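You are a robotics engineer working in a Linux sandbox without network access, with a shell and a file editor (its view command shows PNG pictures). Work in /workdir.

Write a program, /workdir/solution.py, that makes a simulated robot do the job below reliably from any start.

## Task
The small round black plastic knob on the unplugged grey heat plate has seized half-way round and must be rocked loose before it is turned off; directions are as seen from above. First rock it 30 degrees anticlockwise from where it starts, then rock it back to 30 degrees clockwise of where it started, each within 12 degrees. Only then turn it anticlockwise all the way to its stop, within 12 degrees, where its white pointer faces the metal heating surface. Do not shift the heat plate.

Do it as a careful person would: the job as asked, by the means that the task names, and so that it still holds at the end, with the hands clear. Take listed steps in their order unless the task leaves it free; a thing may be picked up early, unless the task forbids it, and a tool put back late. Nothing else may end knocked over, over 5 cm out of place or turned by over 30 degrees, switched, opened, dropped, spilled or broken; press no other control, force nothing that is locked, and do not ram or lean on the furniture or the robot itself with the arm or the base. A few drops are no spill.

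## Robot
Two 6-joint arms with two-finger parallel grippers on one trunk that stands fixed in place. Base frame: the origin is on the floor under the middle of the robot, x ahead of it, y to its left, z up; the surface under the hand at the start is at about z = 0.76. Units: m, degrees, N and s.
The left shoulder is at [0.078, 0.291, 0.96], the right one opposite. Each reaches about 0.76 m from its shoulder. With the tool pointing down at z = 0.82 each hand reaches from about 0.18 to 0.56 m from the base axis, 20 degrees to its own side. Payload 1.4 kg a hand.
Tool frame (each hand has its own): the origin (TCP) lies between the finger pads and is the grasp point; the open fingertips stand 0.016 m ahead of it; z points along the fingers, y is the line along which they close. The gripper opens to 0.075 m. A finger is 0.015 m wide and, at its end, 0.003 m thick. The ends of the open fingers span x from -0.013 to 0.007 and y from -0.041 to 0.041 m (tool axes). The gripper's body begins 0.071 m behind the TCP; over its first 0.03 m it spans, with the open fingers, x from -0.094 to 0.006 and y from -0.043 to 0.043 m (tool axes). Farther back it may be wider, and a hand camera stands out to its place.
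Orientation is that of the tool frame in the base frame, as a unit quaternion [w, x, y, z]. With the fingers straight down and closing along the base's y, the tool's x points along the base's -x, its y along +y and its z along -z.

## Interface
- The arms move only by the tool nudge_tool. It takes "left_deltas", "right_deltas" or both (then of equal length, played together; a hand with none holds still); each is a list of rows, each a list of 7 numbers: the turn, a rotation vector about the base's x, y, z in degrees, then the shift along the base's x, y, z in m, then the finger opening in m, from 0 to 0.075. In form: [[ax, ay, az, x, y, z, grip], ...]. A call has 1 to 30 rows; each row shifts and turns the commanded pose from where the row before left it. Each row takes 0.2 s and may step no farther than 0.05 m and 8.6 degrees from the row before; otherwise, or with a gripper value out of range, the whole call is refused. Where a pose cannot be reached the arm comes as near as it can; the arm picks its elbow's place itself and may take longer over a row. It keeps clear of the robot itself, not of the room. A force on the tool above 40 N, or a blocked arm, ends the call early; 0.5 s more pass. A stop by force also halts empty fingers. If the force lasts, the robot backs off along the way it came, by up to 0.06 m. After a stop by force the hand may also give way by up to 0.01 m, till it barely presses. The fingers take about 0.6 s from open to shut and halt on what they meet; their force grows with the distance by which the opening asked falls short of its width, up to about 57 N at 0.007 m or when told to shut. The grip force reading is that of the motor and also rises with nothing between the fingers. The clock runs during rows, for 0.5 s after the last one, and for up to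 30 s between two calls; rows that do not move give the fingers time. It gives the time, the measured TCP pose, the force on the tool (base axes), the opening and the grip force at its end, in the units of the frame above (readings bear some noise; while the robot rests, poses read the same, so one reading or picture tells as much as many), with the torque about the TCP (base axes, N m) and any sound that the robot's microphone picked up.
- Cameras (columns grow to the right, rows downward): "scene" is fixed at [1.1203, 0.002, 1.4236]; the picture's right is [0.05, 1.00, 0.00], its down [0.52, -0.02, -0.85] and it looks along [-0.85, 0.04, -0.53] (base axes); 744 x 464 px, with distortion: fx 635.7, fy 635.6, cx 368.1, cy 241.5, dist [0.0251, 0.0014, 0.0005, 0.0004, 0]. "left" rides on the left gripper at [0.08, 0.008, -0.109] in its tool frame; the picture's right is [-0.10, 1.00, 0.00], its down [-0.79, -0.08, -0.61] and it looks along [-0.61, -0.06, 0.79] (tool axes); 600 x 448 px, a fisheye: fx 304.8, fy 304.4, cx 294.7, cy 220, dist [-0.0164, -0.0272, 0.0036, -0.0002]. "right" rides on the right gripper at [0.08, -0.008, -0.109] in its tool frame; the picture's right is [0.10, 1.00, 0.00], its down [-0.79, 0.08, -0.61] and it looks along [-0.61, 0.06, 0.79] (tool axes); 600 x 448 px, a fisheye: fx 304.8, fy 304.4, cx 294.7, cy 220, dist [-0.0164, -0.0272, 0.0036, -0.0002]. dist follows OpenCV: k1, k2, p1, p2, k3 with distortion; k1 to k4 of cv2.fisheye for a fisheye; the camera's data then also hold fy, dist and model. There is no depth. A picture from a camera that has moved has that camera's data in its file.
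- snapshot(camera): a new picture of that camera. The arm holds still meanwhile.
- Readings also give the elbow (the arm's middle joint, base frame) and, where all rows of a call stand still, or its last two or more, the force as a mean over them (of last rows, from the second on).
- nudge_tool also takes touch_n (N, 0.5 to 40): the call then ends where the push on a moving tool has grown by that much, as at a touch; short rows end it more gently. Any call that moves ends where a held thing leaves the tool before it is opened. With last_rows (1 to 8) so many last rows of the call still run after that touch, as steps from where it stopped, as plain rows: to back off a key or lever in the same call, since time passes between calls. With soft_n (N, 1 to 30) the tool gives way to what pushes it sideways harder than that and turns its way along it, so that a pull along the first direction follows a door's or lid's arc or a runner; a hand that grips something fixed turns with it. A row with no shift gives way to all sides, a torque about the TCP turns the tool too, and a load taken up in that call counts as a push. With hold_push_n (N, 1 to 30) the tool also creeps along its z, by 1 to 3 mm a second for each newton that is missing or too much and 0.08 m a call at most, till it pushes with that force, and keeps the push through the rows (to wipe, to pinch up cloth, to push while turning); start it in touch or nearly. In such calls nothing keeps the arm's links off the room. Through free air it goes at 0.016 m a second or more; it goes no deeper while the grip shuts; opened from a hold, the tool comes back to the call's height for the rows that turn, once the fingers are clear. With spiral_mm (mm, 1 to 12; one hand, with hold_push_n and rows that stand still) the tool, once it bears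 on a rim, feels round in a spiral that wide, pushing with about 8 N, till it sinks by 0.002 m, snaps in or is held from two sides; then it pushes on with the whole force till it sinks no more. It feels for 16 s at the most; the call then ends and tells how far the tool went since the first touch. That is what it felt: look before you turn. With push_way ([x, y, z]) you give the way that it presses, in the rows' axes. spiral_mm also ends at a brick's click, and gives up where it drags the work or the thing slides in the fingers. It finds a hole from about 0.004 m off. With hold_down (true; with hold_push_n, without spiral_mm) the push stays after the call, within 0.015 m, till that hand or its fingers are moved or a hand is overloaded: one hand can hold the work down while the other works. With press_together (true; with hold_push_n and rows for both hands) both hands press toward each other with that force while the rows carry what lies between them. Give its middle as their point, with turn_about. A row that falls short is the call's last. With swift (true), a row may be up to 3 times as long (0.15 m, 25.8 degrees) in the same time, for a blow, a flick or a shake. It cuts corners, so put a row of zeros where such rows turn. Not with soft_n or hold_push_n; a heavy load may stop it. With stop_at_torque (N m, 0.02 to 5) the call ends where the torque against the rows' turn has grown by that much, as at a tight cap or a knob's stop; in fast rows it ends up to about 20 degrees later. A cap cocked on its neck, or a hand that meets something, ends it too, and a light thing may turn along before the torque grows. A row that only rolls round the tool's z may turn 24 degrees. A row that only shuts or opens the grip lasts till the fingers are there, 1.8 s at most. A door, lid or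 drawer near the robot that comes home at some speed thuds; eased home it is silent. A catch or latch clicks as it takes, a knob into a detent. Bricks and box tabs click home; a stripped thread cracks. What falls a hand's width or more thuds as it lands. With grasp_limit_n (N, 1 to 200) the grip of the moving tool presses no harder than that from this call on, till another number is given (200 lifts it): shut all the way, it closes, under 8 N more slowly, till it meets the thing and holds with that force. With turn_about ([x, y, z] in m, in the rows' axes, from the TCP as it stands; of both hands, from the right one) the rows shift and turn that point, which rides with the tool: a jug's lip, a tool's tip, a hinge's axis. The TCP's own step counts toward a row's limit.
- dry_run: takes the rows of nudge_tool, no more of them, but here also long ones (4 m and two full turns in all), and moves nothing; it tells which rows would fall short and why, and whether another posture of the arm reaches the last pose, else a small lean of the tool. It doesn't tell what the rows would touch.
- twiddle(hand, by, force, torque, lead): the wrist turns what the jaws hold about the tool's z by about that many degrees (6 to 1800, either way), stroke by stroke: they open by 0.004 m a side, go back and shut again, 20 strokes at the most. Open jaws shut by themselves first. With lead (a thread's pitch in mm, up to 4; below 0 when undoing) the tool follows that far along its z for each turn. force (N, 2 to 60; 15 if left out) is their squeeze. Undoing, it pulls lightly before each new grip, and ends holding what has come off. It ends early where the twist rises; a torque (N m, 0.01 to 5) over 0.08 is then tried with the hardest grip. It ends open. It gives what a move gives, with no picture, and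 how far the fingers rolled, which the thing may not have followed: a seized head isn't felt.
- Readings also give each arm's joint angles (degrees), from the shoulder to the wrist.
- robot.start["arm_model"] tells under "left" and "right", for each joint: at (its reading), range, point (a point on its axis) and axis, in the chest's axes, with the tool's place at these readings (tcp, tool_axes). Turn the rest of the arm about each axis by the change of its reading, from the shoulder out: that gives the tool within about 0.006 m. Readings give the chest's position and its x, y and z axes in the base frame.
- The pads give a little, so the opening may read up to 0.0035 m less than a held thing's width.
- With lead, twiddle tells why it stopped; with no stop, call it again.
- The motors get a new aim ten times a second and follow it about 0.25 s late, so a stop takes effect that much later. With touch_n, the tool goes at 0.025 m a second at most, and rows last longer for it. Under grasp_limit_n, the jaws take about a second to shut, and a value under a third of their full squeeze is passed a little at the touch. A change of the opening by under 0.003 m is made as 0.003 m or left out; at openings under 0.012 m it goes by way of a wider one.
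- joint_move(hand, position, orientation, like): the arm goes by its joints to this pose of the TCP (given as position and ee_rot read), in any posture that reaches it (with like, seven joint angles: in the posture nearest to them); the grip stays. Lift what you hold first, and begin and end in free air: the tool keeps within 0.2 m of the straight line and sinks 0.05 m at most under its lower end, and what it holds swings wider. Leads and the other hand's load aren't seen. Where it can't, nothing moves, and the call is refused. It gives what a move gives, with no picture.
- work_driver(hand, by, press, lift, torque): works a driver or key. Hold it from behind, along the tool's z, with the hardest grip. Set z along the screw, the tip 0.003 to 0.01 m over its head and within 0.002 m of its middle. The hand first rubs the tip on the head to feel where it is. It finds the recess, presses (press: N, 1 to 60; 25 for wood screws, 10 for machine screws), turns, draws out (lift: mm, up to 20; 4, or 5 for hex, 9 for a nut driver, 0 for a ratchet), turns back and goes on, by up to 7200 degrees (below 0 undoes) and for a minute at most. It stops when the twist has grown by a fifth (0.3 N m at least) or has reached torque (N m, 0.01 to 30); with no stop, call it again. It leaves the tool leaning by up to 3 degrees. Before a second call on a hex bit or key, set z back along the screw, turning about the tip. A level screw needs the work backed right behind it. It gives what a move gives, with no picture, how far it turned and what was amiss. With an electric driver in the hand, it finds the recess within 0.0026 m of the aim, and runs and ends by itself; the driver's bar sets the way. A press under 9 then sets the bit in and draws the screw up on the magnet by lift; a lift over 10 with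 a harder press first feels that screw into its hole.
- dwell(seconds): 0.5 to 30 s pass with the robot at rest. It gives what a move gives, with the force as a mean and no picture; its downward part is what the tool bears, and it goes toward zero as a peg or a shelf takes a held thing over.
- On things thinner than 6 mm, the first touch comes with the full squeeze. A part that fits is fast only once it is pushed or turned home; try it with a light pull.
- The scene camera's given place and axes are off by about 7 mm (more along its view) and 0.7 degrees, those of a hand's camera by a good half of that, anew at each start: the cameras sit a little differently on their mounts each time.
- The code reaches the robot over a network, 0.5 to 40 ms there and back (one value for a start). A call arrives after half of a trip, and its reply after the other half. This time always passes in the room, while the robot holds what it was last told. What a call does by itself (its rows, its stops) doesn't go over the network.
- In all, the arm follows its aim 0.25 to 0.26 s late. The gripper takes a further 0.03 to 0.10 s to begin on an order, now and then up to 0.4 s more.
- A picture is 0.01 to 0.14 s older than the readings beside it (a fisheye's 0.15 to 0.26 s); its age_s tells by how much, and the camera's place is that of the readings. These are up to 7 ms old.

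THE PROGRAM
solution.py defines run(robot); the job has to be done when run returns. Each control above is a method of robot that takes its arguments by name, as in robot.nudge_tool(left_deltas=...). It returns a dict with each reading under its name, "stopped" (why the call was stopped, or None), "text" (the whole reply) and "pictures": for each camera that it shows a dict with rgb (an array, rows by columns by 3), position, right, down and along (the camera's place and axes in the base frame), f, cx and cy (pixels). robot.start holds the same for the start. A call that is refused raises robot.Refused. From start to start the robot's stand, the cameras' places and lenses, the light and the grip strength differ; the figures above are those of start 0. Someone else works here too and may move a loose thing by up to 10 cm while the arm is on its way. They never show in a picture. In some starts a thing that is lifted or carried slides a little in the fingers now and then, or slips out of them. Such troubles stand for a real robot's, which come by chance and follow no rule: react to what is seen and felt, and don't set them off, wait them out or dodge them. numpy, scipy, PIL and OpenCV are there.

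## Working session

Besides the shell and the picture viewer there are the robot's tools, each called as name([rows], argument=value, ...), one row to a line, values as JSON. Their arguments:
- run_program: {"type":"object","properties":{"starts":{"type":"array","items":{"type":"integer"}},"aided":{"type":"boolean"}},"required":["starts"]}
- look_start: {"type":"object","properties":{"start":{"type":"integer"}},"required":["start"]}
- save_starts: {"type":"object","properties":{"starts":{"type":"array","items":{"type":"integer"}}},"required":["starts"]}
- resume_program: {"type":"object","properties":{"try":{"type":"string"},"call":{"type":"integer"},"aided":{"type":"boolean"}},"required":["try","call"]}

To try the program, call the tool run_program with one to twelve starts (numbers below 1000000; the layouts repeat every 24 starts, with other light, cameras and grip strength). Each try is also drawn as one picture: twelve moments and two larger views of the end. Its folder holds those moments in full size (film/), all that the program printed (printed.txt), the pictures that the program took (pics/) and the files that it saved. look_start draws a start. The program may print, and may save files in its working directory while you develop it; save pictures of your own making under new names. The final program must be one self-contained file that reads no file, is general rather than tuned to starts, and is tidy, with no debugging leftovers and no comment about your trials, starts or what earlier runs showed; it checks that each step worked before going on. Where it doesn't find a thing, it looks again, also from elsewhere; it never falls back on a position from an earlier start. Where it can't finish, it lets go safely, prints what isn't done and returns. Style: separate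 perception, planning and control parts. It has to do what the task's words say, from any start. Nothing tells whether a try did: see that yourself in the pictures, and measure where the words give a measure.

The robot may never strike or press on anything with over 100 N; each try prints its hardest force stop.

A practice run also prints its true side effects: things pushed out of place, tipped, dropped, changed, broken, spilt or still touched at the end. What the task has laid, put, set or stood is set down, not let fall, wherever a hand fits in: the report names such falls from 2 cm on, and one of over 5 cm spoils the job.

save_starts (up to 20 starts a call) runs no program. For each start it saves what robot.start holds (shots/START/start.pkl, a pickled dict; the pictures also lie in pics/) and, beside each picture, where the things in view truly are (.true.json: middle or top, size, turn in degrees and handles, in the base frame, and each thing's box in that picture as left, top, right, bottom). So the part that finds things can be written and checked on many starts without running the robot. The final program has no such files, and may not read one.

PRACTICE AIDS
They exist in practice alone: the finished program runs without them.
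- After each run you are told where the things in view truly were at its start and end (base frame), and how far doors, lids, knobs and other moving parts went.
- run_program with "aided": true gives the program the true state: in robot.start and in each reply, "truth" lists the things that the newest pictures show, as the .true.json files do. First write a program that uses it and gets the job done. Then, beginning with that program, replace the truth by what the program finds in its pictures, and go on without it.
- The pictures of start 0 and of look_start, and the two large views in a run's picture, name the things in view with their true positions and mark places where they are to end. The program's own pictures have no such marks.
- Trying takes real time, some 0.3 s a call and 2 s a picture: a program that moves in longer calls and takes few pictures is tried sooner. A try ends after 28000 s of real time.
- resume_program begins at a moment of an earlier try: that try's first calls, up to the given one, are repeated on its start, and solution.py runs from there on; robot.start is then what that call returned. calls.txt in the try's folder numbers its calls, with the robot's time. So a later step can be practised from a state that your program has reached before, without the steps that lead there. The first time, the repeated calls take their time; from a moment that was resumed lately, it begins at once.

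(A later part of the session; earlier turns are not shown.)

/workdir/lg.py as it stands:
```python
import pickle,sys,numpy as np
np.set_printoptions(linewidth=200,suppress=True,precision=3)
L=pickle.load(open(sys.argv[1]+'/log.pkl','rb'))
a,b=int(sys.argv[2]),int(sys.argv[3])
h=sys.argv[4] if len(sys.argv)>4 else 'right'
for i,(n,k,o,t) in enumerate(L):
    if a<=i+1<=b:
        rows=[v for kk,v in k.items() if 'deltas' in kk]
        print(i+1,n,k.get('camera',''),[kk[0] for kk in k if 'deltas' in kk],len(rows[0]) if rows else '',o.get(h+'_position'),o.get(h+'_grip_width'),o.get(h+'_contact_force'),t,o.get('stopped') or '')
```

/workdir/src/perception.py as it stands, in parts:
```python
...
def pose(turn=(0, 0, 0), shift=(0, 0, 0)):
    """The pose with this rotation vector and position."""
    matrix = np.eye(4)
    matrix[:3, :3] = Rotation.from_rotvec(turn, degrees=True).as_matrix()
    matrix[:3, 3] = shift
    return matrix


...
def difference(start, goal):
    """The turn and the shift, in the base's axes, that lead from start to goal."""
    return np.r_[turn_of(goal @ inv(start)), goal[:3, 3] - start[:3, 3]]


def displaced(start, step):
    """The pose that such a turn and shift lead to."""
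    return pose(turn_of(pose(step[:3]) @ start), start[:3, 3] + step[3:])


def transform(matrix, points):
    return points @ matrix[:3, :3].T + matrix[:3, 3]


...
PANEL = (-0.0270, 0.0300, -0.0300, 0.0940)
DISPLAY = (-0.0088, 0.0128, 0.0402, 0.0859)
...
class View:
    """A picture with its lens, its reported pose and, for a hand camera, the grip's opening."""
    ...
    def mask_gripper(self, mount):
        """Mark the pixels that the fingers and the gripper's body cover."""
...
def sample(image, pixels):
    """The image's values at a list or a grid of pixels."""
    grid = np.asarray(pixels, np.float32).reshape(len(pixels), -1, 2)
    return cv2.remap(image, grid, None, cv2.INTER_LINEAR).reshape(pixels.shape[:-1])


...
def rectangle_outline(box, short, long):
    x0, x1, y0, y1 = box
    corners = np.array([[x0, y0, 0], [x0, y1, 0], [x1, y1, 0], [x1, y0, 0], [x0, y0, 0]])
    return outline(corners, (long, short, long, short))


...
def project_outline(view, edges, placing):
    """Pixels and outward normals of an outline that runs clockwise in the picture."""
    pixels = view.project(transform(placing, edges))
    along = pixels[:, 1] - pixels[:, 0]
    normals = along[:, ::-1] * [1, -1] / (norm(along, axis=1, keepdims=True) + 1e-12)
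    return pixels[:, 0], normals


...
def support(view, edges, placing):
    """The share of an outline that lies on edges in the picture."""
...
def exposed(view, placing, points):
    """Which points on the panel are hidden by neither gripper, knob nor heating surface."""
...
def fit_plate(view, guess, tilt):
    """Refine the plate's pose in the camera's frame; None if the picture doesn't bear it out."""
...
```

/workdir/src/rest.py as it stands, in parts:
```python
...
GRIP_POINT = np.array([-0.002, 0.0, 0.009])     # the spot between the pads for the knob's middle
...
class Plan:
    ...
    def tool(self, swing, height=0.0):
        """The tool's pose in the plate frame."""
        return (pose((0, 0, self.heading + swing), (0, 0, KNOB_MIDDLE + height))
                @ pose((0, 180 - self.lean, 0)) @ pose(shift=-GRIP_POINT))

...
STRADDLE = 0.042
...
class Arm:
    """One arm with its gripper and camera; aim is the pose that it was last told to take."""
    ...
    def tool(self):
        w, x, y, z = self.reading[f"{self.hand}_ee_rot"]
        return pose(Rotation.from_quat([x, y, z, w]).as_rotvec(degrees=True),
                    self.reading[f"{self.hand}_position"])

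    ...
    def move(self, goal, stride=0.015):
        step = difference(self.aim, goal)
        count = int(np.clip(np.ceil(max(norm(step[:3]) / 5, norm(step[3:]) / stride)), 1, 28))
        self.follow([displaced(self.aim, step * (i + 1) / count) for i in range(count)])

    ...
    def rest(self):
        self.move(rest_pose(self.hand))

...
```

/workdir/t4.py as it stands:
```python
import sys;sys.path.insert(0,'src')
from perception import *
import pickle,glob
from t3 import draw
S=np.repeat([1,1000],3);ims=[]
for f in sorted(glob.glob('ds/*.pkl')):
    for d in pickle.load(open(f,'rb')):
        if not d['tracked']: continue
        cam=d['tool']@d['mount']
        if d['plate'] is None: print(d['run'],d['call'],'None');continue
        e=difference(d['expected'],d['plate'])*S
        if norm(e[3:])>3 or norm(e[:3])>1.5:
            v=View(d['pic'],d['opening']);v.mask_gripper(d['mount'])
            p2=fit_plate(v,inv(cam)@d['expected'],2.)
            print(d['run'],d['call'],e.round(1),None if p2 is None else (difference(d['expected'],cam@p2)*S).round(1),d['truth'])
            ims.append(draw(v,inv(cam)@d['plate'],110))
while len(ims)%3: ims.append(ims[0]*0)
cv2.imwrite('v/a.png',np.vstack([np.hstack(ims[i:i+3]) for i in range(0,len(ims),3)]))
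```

View /workdir/v/a.png

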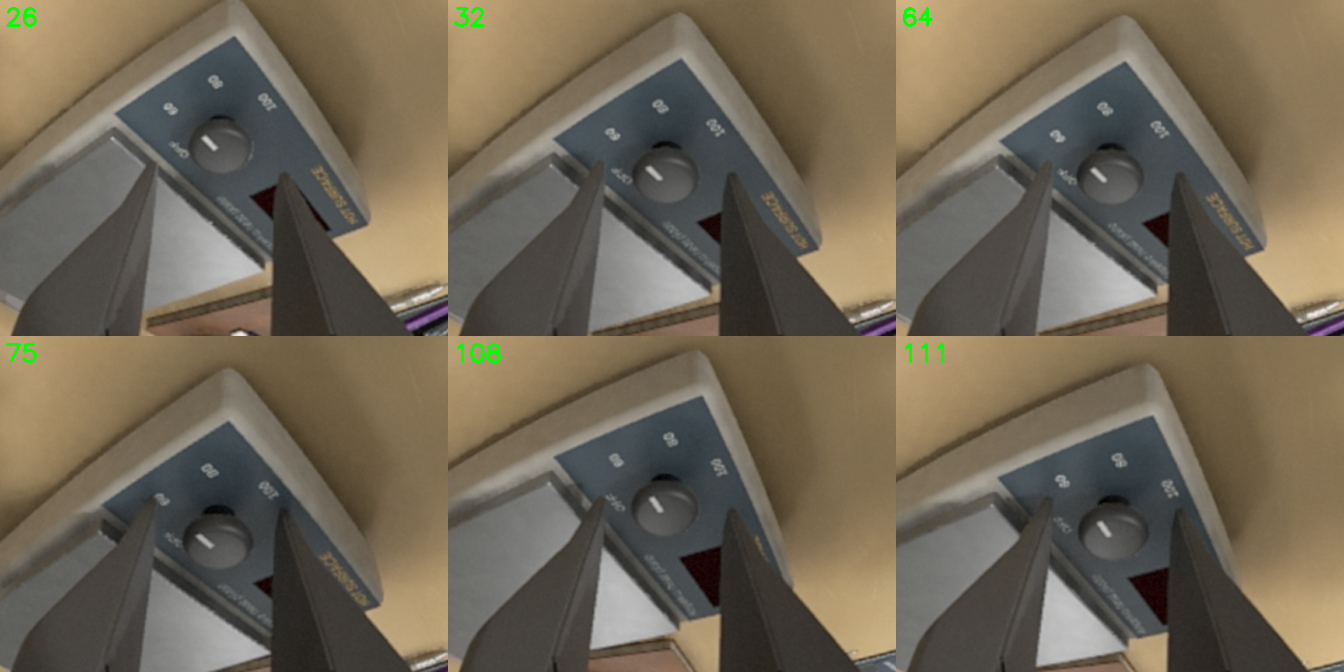

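```bash
cd /workdir; grep -n "def sight" -A3 runs/005_start0/solution.py; rm ds/005_start0.pkl; python3 t4.py
```

```text
537:    def sight(self, view, expected):
538-        """The plate's pose in the hand camera's frame, given roughly where it should be."""
539-        view.mask_gripper(self.arm.mount)
540-        guess = inv(self.arm.tool @ self.arm.mount) @ expected
runs/006_start1 76 [-0.   0.3 -0.5 -5.3 -2.3  1.4] [-0.   0.3 -0.5 -5.3 -2.3  1.4] (0.0, [0.44, 0.009, 0.802], -135.0)
runs/006_start2 31 [-2.6 -1.2 -1.   3.7 -6.8  2.4] [-0.1 -0.1 -0.   0.4 -0.5 -0. ] (90.0, [0.476, -0.026, 0.802], -135.0)
runs/006_start2 57 [-2.4 -0.7 -1.1  3.4 -6.1  2.8] [ 0.1  0.4 -0.   0.2 -0.   0.4] (90.0, [0.476, -0.026, 0.802], -135.0)
runs/006_start2 93 [-0.8 -0.4 -0.6  6.1 -7.2  0.5] [ 0.2 -0.1 -0.   0.7  0.1  0.4] (90.0, [0.476, -0.026, 0.802], -135.0)
runs/006_start2 184 [-0.2 -0.2 -0.7  2.5 -5.  -0.2] None (0.1, [0.476, -0.026, 0.802], -135.0)
runs/006_start5 32 [-2.2 -1.1 -1.2  3.4 -6.2  1.4] [-0.1 -0.  -0.1 -0.6  0.  -0.4] (90.0, [0.476, -0.026, 0.802], -135.0)
runs/006_start5 75 [-3.4 -1.4  0.5  5.2 -6.3  2.5] [-0.2 -0.   2.   1.  -0.1  0.6] (90.0, [0.477, -0.025, 0.802], -133.0)
runs/006_start8 19 [-1.1 -1.2 -0.5  4.9 -5.2  1.1] [-0.  -0.5  0.3  0.   0.8 -0. ] (90.0, [0.476, -0.026, 0.802], -135.0)
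runs/006_start8 41 [-1.4 -1.2 -0.8  4.7 -5.4  1.2] [-0.1 -0.4  0.1 -0.1  0.6  0.1] (90.0, [0.476, -0.026, 0.802], -135.0)
runs/006_start8 94 [-1.8 -0.4  1.1  3.7 -3.5  3.3] [ 0.1 -0.1  2.5 -0.1  3.1  1.1] (90.0, [0.476, -0.024, 0.802], -133.0)
runs/006_start8 171 [-0.1 -0.1 -0.7  5.2 -3.1  0.2] None (0.2, [0.476, -0.024, 0.802], -133.0)
```

View /workdir/v/a.png

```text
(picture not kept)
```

```bash
cd /workdir; python3 lg.py runs/006_start8 72 96 | cut -c1-170; grep -n "" runs/006_start8/dev.txt | cut -c1-200 | sed -n 1,22p
```

```text
72 snapshot right []  None None None (90.0, [0.476, -0.026, 0.802], -135.0) 
73 nudge_tool  ['r'] 4 [0.4741, -0.0128, 0.8353] 0.0421 [-1.2, 0.2, 2.4] (90.0, [0.476, -0.026, 0.802], -135.0) 
74 nudge_tool  ['r'] 4 [0.4723, -0.0145, 0.8294] 0.0421 [-1.0, 0.1, 1.1] (90.0, [0.476, -0.026, 0.802], -135.0) 
75 nudge_tool  ['r'] 3 [0.4726, -0.0144, 0.8291] 0.0421 [-0.4, 0.5, 1.2] (90.0, [0.476, -0.026, 0.802], -135.0) 
76 nudge_tool  ['r'] 3 [0.4724, -0.0158, 0.8262] 0.0421 [-3.0, -0.5, 1.2] (90.0, [0.476, -0.026, 0.802], -135.0) 
77 nudge_tool  ['r'] 3 [0.4721, -0.0158, 0.8264] 0.0421 [-4.8, -4.3, 0.4] (90.0, [0.476, -0.026, 0.802], -135.0) 
78 nudge_tool  ['r'] 3 [0.473, -0.0154, 0.8263] 0.0421 [-2.9, -2.1, 0.6] (90.0, [0.476, -0.026, 0.802], -135.0) 
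79 nudge_tool  ['r'] 3 [0.4732, -0.0149, 0.8271] 0.0421 [-4.8, -3.1, -0.1] (90.0, [0.476, -0.026, 0.802], -135.0) 
80 nudge_tool  ['r'] 3 [0.4746, -0.014, 0.829] 0.0421 [-5.1, -3.2, -0.3] (90.0, [0.476, -0.026, 0.802], -135.0) 
81 nudge_tool  ['r'] 3 [0.4733, -0.0147, 0.8266] 0.0421 [1.8, 2.7, 1.5] (90.0, [0.476, -0.026, 0.802], -135.0) 
82 nudge_tool  ['r'] 3 [0.4733, -0.0145, 0.8267] 0.0421 [3.4, 1.2, -0.3] (90.0, [0.476, -0.026, 0.802], -135.0) 
83 snapshot right []  None None None (90.0, [0.476, -0.026, 0.802], -135.0) 
84 nudge_tool  ['r'] 3 [0.4732, -0.0144, 0.8269] 0.0421 [5.0, 3.6, 1.4] (90.0, [0.476, -0.026, 0.802], -135.0) 
85 nudge_tool  ['r'] 3 [0.4726, -0.0141, 0.8271] 0.0421 [4.7, 3.3, 0.8] (90.0, [0.476, -0.024, 0.802], -133.0) 
86 nudge_tool  ['r'] 3 [0.4726, -0.014, 0.8272] 0.0421 [4.2, 2.7, -0.6] (90.0, [0.476, -0.024, 0.802], -133.0) 
87 nudge_tool  ['r'] 3 [0.4722, -0.0142, 0.8272] 0.0421 [3.0, 1.7, -0.6] (90.0, [0.476, -0.024, 0.802], -133.0) 
88 nudge_tool  ['r'] 3 [0.4716, -0.0146, 0.827] 0.0421 [5.7, 2.9, 0.1] (90.0, [0.476, -0.024, 0.802], -133.0) 
89 nudge_tool  ['r'] 3 [0.4716, -0.0145, 0.827] 0.0421 [4.5, 2.5, 0.4] (90.0, [0.476, -0.024, 0.802], -133.0) 
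90 nudge_tool  ['r'] 3 [0.4713, -0.0147, 0.8271] 0.0421 [5.1, 4.0, -0.2] (90.0, [0.476, -0.024, 0.802], -133.0) 
91 nudge_tool  ['r'] 3 [0.4708, -0.0151, 0.8269] 0.0421 [2.1, 1.2, -1.2] (90.0, [0.476, -0.024, 0.802], -133.0) 
92 nudge_tool  ['r'] 3 [0.4711, -0.0155, 0.8271] 0.0421 [2.7, 1.6, -1.2] (90.0, [0.476, -0.024, 0.802], -133.0) 
93 nudge_tool  ['r'] 3 [0.4711, -0.0151, 0.8273] 0.0421 [3.6, 2.5, 0.0] (90.0, [0.476, -0.024, 0.802], -133.0) 
94 snapshot right []  None None None (90.0, [0.476, -0.024, 0.802], -133.0) 
95 nudge_tool  ['r'] 5 [0.4711, -0.0151, 0.8274] 0.0421 [4.7, 3.2, -1.3] (90.0, [0.476, -0.024, 0.802], -133.0) 
96 nudge_tool  ['r'] 12 [0.4585, -0.0202, 0.8737] 0.0421 [3.9, 2.0, 0.0] (90.0, [0.476, -0.024, 0.802], -133.0) 
1:Plan(hand='right', heading=np.float64(79.60266703389942), lean=13.5, sweep=68)
2:ptr -89.87978872024394 drift [-1.  -0.3  0.2 -3.1  0.9 -0.3]
3:Plan(hand='right', heading=np.float64(79.62991502660975), lean=13.5, sweep=68)
4:ptr -90.23695417881918 drift [-1.  -0.4  0.6 -3.7  2.2 -0.4]
5:Plan(hand='right', heading=np.float64(91.61433138280483), lean=13.5, sweep=68)
6:ptr -89.96279522219265 drift [-0.8 -0.2  0.4 -3.3  1.1 -0.1]
7:63 sw -30 ptr -91.5 (90.0, [0.476, -0.026, 0.802], -135.0) trk [ 0.4  0.1  0.2 -0.5  0.5  0.6] rel [-1.   1.1 -0.7 -2.4 -0.8 23.1] lag [ -0.6  -1.7  -0.3 -11.4] F [ 2.  2. -1.] Tz -0.03 w 0.0421
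8:65 sw -30 ptr -90.9 (90.0, [0.476, -0.026, 0.802], -135.0) trk [-0.2 -0.  -0.   0.1 -0.1  0.4] rel [-0.5  0.6 -0.1 -2.  -0.  21.6] lag [ -0.4  -2.7  -0.2 -11.8] F [ 5.  4. -1.] Tz -0.05 w 0.0421
9:72 sw -30 ptr -91.1 (90.0, [0.476, -0.026, 0.802], -135.0) trk [ 0.1  0.3 -0.1 -0.8 -1.2 -1.3] rel [ 0.1 -0.2  0.2  1.5  1.9 10.3] lag [ 0.2 -1.1  3.8  0.7] F [-3. -1.  1.] Tz -0.01 w 0.0421
10:83 sw -30 ptr -90.2 (90.0, [0.476, -0.026, 0.802], -135.0) trk [-0.3 -0.3 -0.1 -1.   0.2  0.4] rel [ 0.3  0.3  0.1  1.1 -0.6 -1.9] lag [-0.1 -0.9  2.7 -3.5] F [2. 2. 1.] Tz 0.04 w 0.0421
11:Plan(hand='right', heading=np.float64(65.62731524472287), lean=13.5, sweep=68)
12:ptr -90.14223297226113 drift [-0.5 -0.3  0.5 -3.7  2.5  0.8]
13:116 sw -30 ptr -87.8 (90.0, [0.476, -0.024, 0.802], -133.0) trk [ 0.1 -0.4  0.1 -0.3  0.9  0.1] rel [-1.1  1.1 -0.7 -5.5  0.1 22.9] lag [ -0.6  -5.1   2.7 -12.2] F [7. 5. 0.] Tz -0.03 w 0.0421
14:119 sw -30 ptr -89.1 (90.0, [0.476, -0.024, 0.802], -133.0) trk [-0.   0.2 -0.   0.4 -1.   0.5] rel [ 0.2 -0.   0.1 -0.7  1.6 22.3] lag [ -0.3  -5.1   3.4 -11. ] F [5. 4. 0.] Tz -0.02 w 0.0421
15:129 sw -30 ptr -89.2 (90.0, [0.476, -0.024, 0.802], -133.0) trk [-0.1 -0.1  0.  -1.4 -0.2 -0.8] rel [-0.1  0.4 -0.2  0.6 -0.4  7.3] lag [-0.1 -4.7  3.3 -5.5] F [-2. -2. -1.] Tz 0.03 w 0.0421
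16:133 sw -30 ptr -88.3 (90.0, [0.476, -0.024, 0.802], -133.0) trk [-0.  -0.   0.1 -1.   0.5  0.3] rel [ 0.2  0.1 -0.2  1.4 -0.  -0. ] lag [-0.3 -4.3  3.5 -5.3] F [4. 2. 0.] Tz 0.04 w 0.0421
17:136 sw -30 ptr -89.4 (90.0, [0.476, -0.024, 0.802], -133.0) trk [ 0.1  0.2  0.2 -1.   0.8 -0.3] rel [ 0.2 -0.2 -0.3  1.8 -0.1 -1.9] lag [ 0.1 -0.6  1.6 -0.4] F [2. 0. 2.] Tz 0.04 w 0.0234
18:138 sw -15 ptr -73.8 (76.2, [0.476, -0.024, 0.802], -133.0) trk [-0.  -0.   0.1 -0.2  0.2 -0.4] rel [ 0.3 -0.3 -1.5  1.6 -0.1 -1.6] lag [-1.1 -0.4  0.2 -0. ] F [ 0. -1.  2.] Tz -0.04 w 0.0234
19:140 sw -1 ptr -60.9 (62.0, [0.476, -0.024, 0.802], -133.0) trk [ 0.1  0.1 -0.1 -0.2  0.  -0.3] rel [-0.  -0.3 -1.2  1.6 -0.1 -1.8] lag [-1.  -0.4  0.1 -0.1] F [-2. -3.  1.] Tz -0.03 w 0.0234
20:142 sw -16 ptr -73.6 (76.0, [0.476, -0.024, 0.802], -133.0) trk [-0.  -0.1 -0.1 -0.2  0.2 -0.4] rel [ 0.1 -0.5 -0.2  1.6 -0.1 -1.6] lag [-0.1 -0.6  0.2 -0.1] F [-2. -3.  1.] Tz 0.02 w 0.0234
21:144 sw -31 ptr -89.5 (90.5, [0.476, -0.024, 0.802], -133.0) trk [ 0.1  0.   0.  -0.5  0.5 -0.1] rel [ 0.1 -0.9  0.3  1.8 -0.1 -1.9] lag [ 0.6 -0.6  0.5 -0.1] F [-3. -3.  1.] Tz 0.1 w 0.0234
22:146 sw -46 ptr -106.8 (105.8, [0.476, -0.024, 0.802], -133.0) trk [-0.1  0.1 -0.1 -0.5  0.5  0.6] rel [ 0.4 -0.9  0.   2.1 -0.1 -2.3] lag [ 0.1 -0.3  0.4  0.2] F [ 0. -1.  1.] Tz 0.08 w 0.0234
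```

```bash
cd /workdir; cat > t5.py <<'E'
import sys;sys.path.insert(0,'src')
from perception import *
import pickle,glob,time
S=np.repeat([1,1000],3)
edges = np.concatenate([rectangle_outline(PANEL, 16, 30), rectangle_outline(DISPLAY, 8, 16)])
good=[];bad=[];T=[]
def sc(v,p):
    vis=edges[exposed(v,p,edges[:,0])]
    px,n=project_outline(v,vis,p)
    o=np.array([1.5,2.5,3.5])[:,None]
    out=sample(v.grey,px[:,None]+n[:,None]*o);ins=sample(v.grey,px[:,None]-n[:,None]*o)
    c=np.log((out[:,0]+10)/(ins.max(1)+10))
    cw=vis[:,0,0]==vis[:,1,0]
    return [support(v,vis,p),min(support(v,vis[k],p) for k in (cw,~cw)),np.mean(np.clip(c/.15,0,1))]
for f in sorted(glob.glob('ds/*.pkl')):
    for d in pickle.load(open(f,'rb'))[::2]:
        if not d['tracked']: continue
        cam=d['tool']@d['mount'];v=View(d['pic'],d['opening']);v.mask_gripper(d['mount'])
        ref=fit_plate(v,inv(cam)@d['expected'],2.)
        if ref is None: continue
        g=sc(v,ref);good.append(g)
        for dx,dy in ((.007,0),(-.007,0),(0,.007),(0,-.007),(.01,0)):
            t=time.process_time();p=fit_plate(v,ref@pose(shift=(dx,dy,0)),4.);T.append(time.process_time()-t)
            if p is not None and norm(difference(ref,p)[3:])>.002: bad.append(sc(v,p)+g+[dx,dy,norm(difference(ref,p)[3:])*1000])
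np.set_printoptions(precision=2,suppress=True,linewidth=200)
print(len(good),np.percentile(good,[0,2,10,50],axis=0));print(np.array(bad));print(np.mean(T))
E
python3 t5.py
```

```text
73 [[1.   1.   0.93]
 [1.   1.   0.96]
 [1.   1.   0.97]
 [1.   1.   0.99]]
[[0.72 0.7  0.73 1.   1.   0.98 0.01 0.   7.68]
 [0.72 0.7  0.73 1.   1.   0.98 0.01 0.   7.62]
 [0.68 0.61 0.72 1.   1.   0.99 0.01 0.   7.32]
 [0.68 0.62 0.72 1.   1.   0.99 0.01 0.   7.4 ]
 [0.68 0.67 0.75 1.   1.   0.96 0.01 0.   7.8 ]
 [0.68 0.67 0.75 1.   1.   0.96 0.01 0.   7.81]
 [0.69 0.68 0.74 1.   1.   0.98 0.01 0.   7.64]
 [0.68 0.67 0.74 1.   1.   0.98 0.01 0.   7.59]
 [0.68 0.64 0.75 1.   1.   0.99 0.01 0.   7.73]
 [0.68 0.64 0.75 1.   1.   0.99 0.01 0.   7.73]
 [0.77 0.74 0.8  1.   1.   0.98 0.01 0.   7.73]
 [0.77 0.74 0.8  1.   1.   0.98 0.01 0.   7.73]
 [0.66 0.62 0.74 1.   1.   0.99 0.01 0.   7.79]
 [0.66 0.62 0.74 1.   1.   0.99 0.01 0.   7.81]
 [0.74 0.71 0.83 1.   1.   0.93 0.01 0.   7.99]
 [0.74 0.71 0.83 1.   1.   0.93 0.01 0.   7.99]]
0.007066888189041105
```

```bash
cd /workdir; sed -n 68,76p runs/006_start5/calls.txt | cut -c1-160; sed -n 82,88p runs/006_start8/calls.txt | cut -c1-160; ls runs/006_start5/film runs/006_start8/film; python3 - <<'E'
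import pickle,cv2,numpy as np
ims=[]
for r in ('006_start5','006_start8'):
    L=pickle.load(open(f'runs/{r}/log.pkl','rb'))
    P=[(i+1,o['pictures']['scene']['rgb']) for i,(n,k,o,t) in enumerate(L) if n=='snapshot' and k['camera']=='scene']
    print([p[0] for p in P]);row=[]
    sel=P[1:3] if r=='006_start5' else P[2:4]
    for i,im in sel:
        im=cv2.resize(im[240:440,170:470,::-1],None,fx=2.5,fy=2.5,interpolation=cv2.INTER_CUBIC);cv2.putText(im,r+' '+str(i),(5,25),0,.8,(0,255,0),2);row.append(im)
    ims.append(np.hstack(row))
cv2.imwrite('v/a.png',np.vstack(ims))
E
python3 -c "
import json;d=json.load(open('/workdir/shots/5/pics/'+[f for f in __import__('os').listdir('/workdir/shots/5/pics') if 'scene' in f and 'true' in f][0]))
for x in (d if isinstance(d,list) else d.get('things',d)): print(x)"
```

```text
68 93.5 s nudge_tool
69 94.6 s nudge_tool
70 95.7 s nudge_tool
71 96.8 s nudge_tool
72 97.9 s nudge_tool
73 99.0 s nudge_tool
74 100.1 s nudge_tool
75 100.2 s snapshot
76 101.7 s nudge_tool
82 124.4 s nudge_tool
83 124.4 s snapshot
84 125.6 s nudge_tool
85 126.7 s nudge_tool
86 127.9 s nudge_tool
87 129.0 s nudge_tool
88 130.1 s nudge_tool
runs/006_start5/film:
00_0s.png
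01_12s.png
02_29s.png
03_47s.png
04_61s.png
05_79s.png
06_90s.png
07_107s.png
08_126s.png
09_150s.png
10_178s.png
11_204s.png

runs/006_start8/film:
00_0s.png
01_18s.png
02_35s.png
03_55s.png
04_73s.png
05_93s.png
06_110s.png
07_137s.png
08_159s.png
09_201s.png
10_238s.png
11_273s.png
[3, 38, 81]
[3, 25, 47, 100, 174]
{'name': 'heat plate dial', 'centre': [0.476, -0.026, 0.812], 'handles': [[0.476, -0.026, 0.815]], 'moves': 'turns', 'axis': [0.0, 0.0, -1.0], 'pivot': [0.476, -0.026, 0.802], 'now': 90.0, 'shut_open': [0.0, 180.0], 'box': [412, 383, 437, 407]}
{'name': 'bottle cap', 'centre': [0.346, -0.361, 0.883], 'size': [0.028, 0.028, 0.016], 'yaw': -135.0, 'tilt': 0, 'foot_top_z': [0.875, 0.891], 'box': [64, 261, 98, 290]}
{'name': 'bottom cover', 'centre': [0.219, -0.24, 0.762], 'size': [0.298, 0.208, 0.005], 'yaw': -133.0, 'tilt': 0, 'foot_top_z': [0.76, 0.765], 'box': [93, 215, 367, 375]}
{'name': 'heat plate plug', 'centre': [0.488, -0.219, 0.781], 'size': [0.036, 0.04, 0.043], 'yaw': -136.0, 'tilt': 1, 'foot_top_z': [0.76, 0.803], 'box': [200, 407, 258, 464]}
{'name': 'alcohol bottle', 'centre': [0.346, -0.361, 0.824], 'size': [0.048, 0.048, 0.128], 'yaw': -135.0, 'tilt': 0, 'foot_top_z': [0.76, 0.888], 'box': [69, 278, 136, 367]}
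{'name': 'heat plate cord', 'centre': [0.53, -0.154, 0.813], 'corners': [[0.605, -0.18, 0.782], [0.6, -0.168, 0.812], [0.461, -0.153, 0.802], [0.467, -0.197, 0.793]], 'top_z': 0.834, 'box': [254, 396, 325, 483]}
{'name': 'small dish', 'centre': [0.41, -0.297, 0.771], 'size': [0.064, 0.064, 0.022], 'yaw': -135.0, 'tilt': 0, 'foot_top_z': [0.76, 0.782], 'box': [127, 356, 194, 418]}
{'name': 'heat plate', 'centre': [0.559, -0.064, 0.785], 'size': [0.13, 0.23, 0.05], 'yaw': -135.0, 'tilt': 0, 'foot_top_z': [0.76, 0.81], 'box': [308, 369, 524, 484]}
{'name': 'precision screwdriver', 'centre': [0.654, 0.172, 0.767], 'size': [0.012, 0.012, 0.118], 'yaw': 39.0, 'tilt': 87, 'foot_top_z': [0.758, 0.776]}
{'name': 'opening card', 'centre': [0.635, 0.288, 0.763], 'size': [0.054, 0.028, 0.001], 'yaw': -110.0, 'tilt': 0, 'foot_top_z': [0.763, 0.764]}
{'name': 'silver driver swivel', 'centre': [0.694, 0.124, 0.77], 'moves': 'turns', 'axis': [0.63, -0.77, 0.05], 'pivot': [0.692, 0.126, 0.77], 'now': -0.0, 'shut_open': [0.0, 360.0]}
{'name': 'screen cloth', 'centre': [0.28, -0.445, 0.761], 'corners': [[0.277, -0.542, 0.761], [0.375, -0.445, 0.761], [0.282, -0.344, 0.761], [0.183, -0.44, 0.761]], 'top_z': 0.762, 'own_corners': [[0.282, -0.344, 0.761], [0.183, -0.44, 0.761], [0.277, -0.542, 0.761], [0.375, -0.445, 0.761]], 'lies_open': 1.0, 'box': [-24, 257, 140, 378]}
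{'name': 'phone', 'centre': [0.53, -0.375, 0.764], 'size': [0.07, 0.144, 0.008], 'yaw': -131.0, 'tilt': 0, 'foot_top_z': [0.76, 0.768], 'box': [36, 433, 142, 485]}
{'name': 'tweezers leg', 'centre': [0.707, 0.233, 0.768], 'moves': 'turns', 'axis': [0.0, 0.0, 1.0], 'pivot': [0.679, 0.246, 0.768], 'now': -0.0, 'shut_open': [0.0, 5.0]}
{'name': 'phone', 'centre': [0.47, -0.442, 0.764], 'size': [0.07, 0.144, 0.008], 'yaw': -138.0, 'tilt': 0, 'foot_top_z': [0.76, 0.768], 'box': [-25, 391, 87, 485]}
{'name': 'toothbrush', 'centre': [0.729, 0.188, 0.77], 'size': [0.182, 0.014, 0.014], 'yaw': -31.0, 'tilt': 0, 'foot_top_z': [0.763, 0.777]}
```

View /workdir/v/a.png

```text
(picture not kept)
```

```bash
cd /workdir; cat > solution.py <<'E'
def run(robot):
    last=None
    for i in range(24):
        robot.dwell(seconds=10)
        o=robot.snapshot(camera='scene')
        t={x['name']:x for x in o['truth']}
        s=[(t[n]['centre'],t[n].get('yaw'),t[n].get('tilt'),t[n].get('top_z')) for n in ('heat plate','heat plate plug','heat plate cord') if n in t]
        if s!=last: print(10*i+10,s)
        last=s
E
```

```text
(no output)
```

run_program(starts=[5,8], aided=true)

```text
start 5: the program ran to its end; ended at 253 s after 48 calls; force stops 0; side effects: none; picture: runs/007_start5/film.png
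truly, at the start (base frame, m): heat plate dial middle [0.476, -0.026, 0.812], turned to 90.0 degrees (shut 0.0, open 180.0); bottle cap middle [0.346, -0.361, 0.883], turned -135.0 degrees; bottom cover middle [0.219, -0.24, 0.762], turned -133.0 degrees; heat plate plug middle [0.488, -0.219, 0.781], turned -136.0 degrees; alcohol bottle middle [0.346, -0.361, 0.824], turned -135.0 degrees; heat plate cord middle [0.53, -0.154, 0.813]; small dish middle [0.41, -0.297, 0.771], turned -135.0 degrees; heat plate middle [0.559, -0.064, 0.785], turned -135.0 degrees; precision screwdriver middle [0.654, 0.172, 0.767], turned 39.0 degrees; opening card middle [0.635, 0.288, 0.763], turned -110.0 degrees; silver driver swivel middle [0.694, 0.124, 0.77], turned to -0.0 degrees (shut 0.0, open 360.0); screen cloth middle [0.28, -0.445, 0.761], its own corners [[0.282, -0.344, 0.761], [0.183, -0.44, 0.761], [0.277, -0.542, 0.761], [0.375, -0.445, 0.761]], 100% lying open; phone middle [0.53, -0.375, 0.764], turned -131.0 degrees; tweezers leg middle [0.707, 0.233, 0.768], turned to -0.0 degrees (shut 0.0, open 5.0); phone middle [0.47, -0.442, 0.764], turned -138.0 degrees; toothbrush middle [0.729, 0.188, 0.77], turned -31.0 degrees
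truly, at the end (base frame, m): heat plate dial middle [0.476, -0.026, 0.812], turned to 90.0 degrees (shut 0.0, open 180.0); bottle cap middle [0.346, -0.361, 0.883], turned -135.0 degrees; bottom cover middle [0.219, -0.24, 0.762], turned -133.0 degrees; heat plate plug middle [0.488, -0.219, 0.781], turned -136.0 degrees; alcohol bottle middle [0.346, -0.361, 0.824], turned -135.0 degrees; heat plate cord middle [0.53, -0.154, 0.813]; small dish middle [0.41, -0.297, 0.771], turned -135.0 degrees; heat plate middle [0.559, -0.064, 0.785], turned -135.0 degrees; precision screwdriver middle [0.654, 0.172, 0.767], turned 39.0 degrees; silver driver swivel middle [0.694, 0.124, 0.77], turned to -0.0 degrees (shut 0.0, open 360.0); screen cloth middle [0.28, -0.445, 0.761], its own corners [[0.282, -0.344, 0.761], [0.183, -0.44, 0.761], [0.277, -0.542, 0.761], [0.375, -0.445, 0.761]], 100% lying open; phone middle [0.53, -0.375, 0.764], turned -131.0 degrees; tweezers leg middle [0.707, 0.233, 0.768], turned to -0.0 degrees (shut 0.0, open 5.0); phone middle [0.47, -0.442, 0.764], turned -138.0 degrees; toothbrush middle [0.729, 0.188, 0.77], turned -31.0 degrees; spudger middle [0.722, 0.254, 0.765], turned 165.0 degrees
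truly, parts that move: heat plate dial turns from 0 (shut) to 180 (open) degrees: 90 at the start, 90 to 90 on the way, 90 at the end; silver driver swivel turns from 0 (shut) to 360 (open) degrees: -0 at the start, -0 to -0 on the way, -0 at the end; tweezers leg turns from 0 (shut) to 5 (open) degrees: -0 at the start, -0 to -0 on the way, -0 at the end
10 [([0.559, -0.064, 0.785], -135.0, 0, None), ([0.488, -0.219, 0.781], -136.0, 1, None), ([0.53, -0.154, 0.813], None, None, 0.834)]

start 8: the program ran to its end; ended at 253 s after 48 calls; force stops 0; side effects: none; picture: runs/007_start8/film.png
truly, at the start (base frame, m): heat plate dial middle [0.476, -0.026, 0.812], turned to 90.0 degrees (shut 0.0, open 180.0); bottle cap middle [0.346, -0.361, 0.883], turned -135.0 degrees; heat plate plug middle [0.488, -0.219, 0.781], turned -136.0 degrees; small dish middle [0.41, -0.297, 0.771], turned -135.0 degrees; alcohol bottle middle [0.346, -0.361, 0.824], turned -135.0 degrees; heat plate cord middle [0.53, -0.154, 0.813]; bottom cover middle [0.219, -0.24, 0.762], turned -133.0 degrees; heat plate middle [0.559, -0.064, 0.785], turned -135.0 degrees; phone middle [0.53, -0.375, 0.764], turned -131.0 degrees; screen cloth middle [0.28, -0.445, 0.761], its own corners [[0.282, -0.344, 0.761], [0.183, -0.44, 0.761], [0.277, -0.542, 0.761], [0.375, -0.445, 0.761]], 100% lying open; phone middle [0.47, -0.442, 0.764], turned -138.0 degrees; small taped carton middle [0.641, -0.243, 0.771], turned -107.0 degrees; test key middle [0.337, -0.532, 0.776], slid to -0.0 (shut 0.0, open 0.002); battery tester middle [0.375, -0.53, 0.771], turned -135.0 degrees; precision screwdriver middle [0.654, 0.172, 0.767], turned 39.0 degrees; opening card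 middle [0.635, 0.288, 0.763], turned -110.0 degrees
truly, at the end (base frame, m): heat plate dial middle [0.476, -0.026, 0.812], turned to 90.0 degrees (shut 0.0, open 180.0); bottle cap middle [0.346, -0.361, 0.883], turned -135.0 degrees; heat plate plug middle [0.488, -0.219, 0.781], turned -136.0 degrees; small dish middle [0.41, -0.297, 0.771], turned -135.0 degrees; alcohol bottle middle [0.346, -0.361, 0.824], turned -135.0 degrees; heat plate cord middle [0.53, -0.154, 0.813]; bottom cover middle [0.219, -0.24, 0.762], turned -133.0 degrees; heat plate middle [0.559, -0.064, 0.785], turned -135.0 degrees; phone middle [0.53, -0.375, 0.764], turned -131.0 degrees; screen cloth middle [0.28, -0.445, 0.761], its own corners [[0.282, -0.344, 0.761], [0.183, -0.44, 0.761], [0.277, -0.542, 0.761], [0.375, -0.445, 0.761]], 100% lying open; phone middle [0.47, -0.442, 0.764], turned -138.0 degrees; small taped carton middle [0.641, -0.243, 0.771], turned -107.0 degrees; test key middle [0.337, -0.532, 0.776], slid to -0.0 (shut 0.0, open 0.002); battery tester middle [0.375, -0.53, 0.771], turned -135.0 degrees; precision screwdriver middle [0.654, 0.172, 0.767], turned 39.0 degrees; opening card middle [0.635, 0.288, 0.763], turned -110.0 degrees
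truly, parts that move: heat plate dial turns from 0 (shut) to 180 (open) degrees: 90 at the start, 90 to 90 on the way, 90 at the end; test key slides from 0 (shut) to 2 (open) mm: -0 at the start, -0 to -0 on the way, -0 at the end
10 [([0.559, -0.064, 0.785], -135.0, 0, None), ([0.488, -0.219, 0.781], -136.0, 1, None), ([0.53, -0.154, 0.813], None, None, 0.834)]
```

```bash
cd /workdir; python3 - <<'E'
import pickle
d=[d for d in pickle.load(open('ds/006_start5.pkl','rb')) if d['call']==64][0]
open('solution.py','w').write(open('src/perception.py').read()+open('src/rest.py').read()+f'''
def run(robot):
    np.set_printoptions(linewidth=200,suppress=True)
    M=np.array({d['mount'].tolist()});P=np.array({d['plate'].tolist()})
    a=Arm(robot,'right');a.grip=STRADDLE
    for i,dz in enumerate([-.002]*3+[-.001]*14+[.001]*12):
        a.move(displaced(a.aim,np.array([0,0,0,0,0,dz])))
        o=robot.snapshot(camera='right');v=View(o['pictures']['right'],a.opening);v.mask_gripper(M)
        p=fit_plate(v,inv(a.tool@M)@P,2.)
        t={{x['name']:x for x in o['truth']}}
        g=None if p is None else (transform(inv(p)@inv(M),GRIP_POINT)*1000-[0,0,11]).round(1)
        print(i,round(a.aim[2,3],4),a.tool[2,3],g,np.round(a.reading['right_mean force'],1),t['heat plate']['centre'],t['heat plate']['yaw'],t.get('heat plate plug',{{}}).get('centre'))
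''')
E
```

```text
(no output)
```

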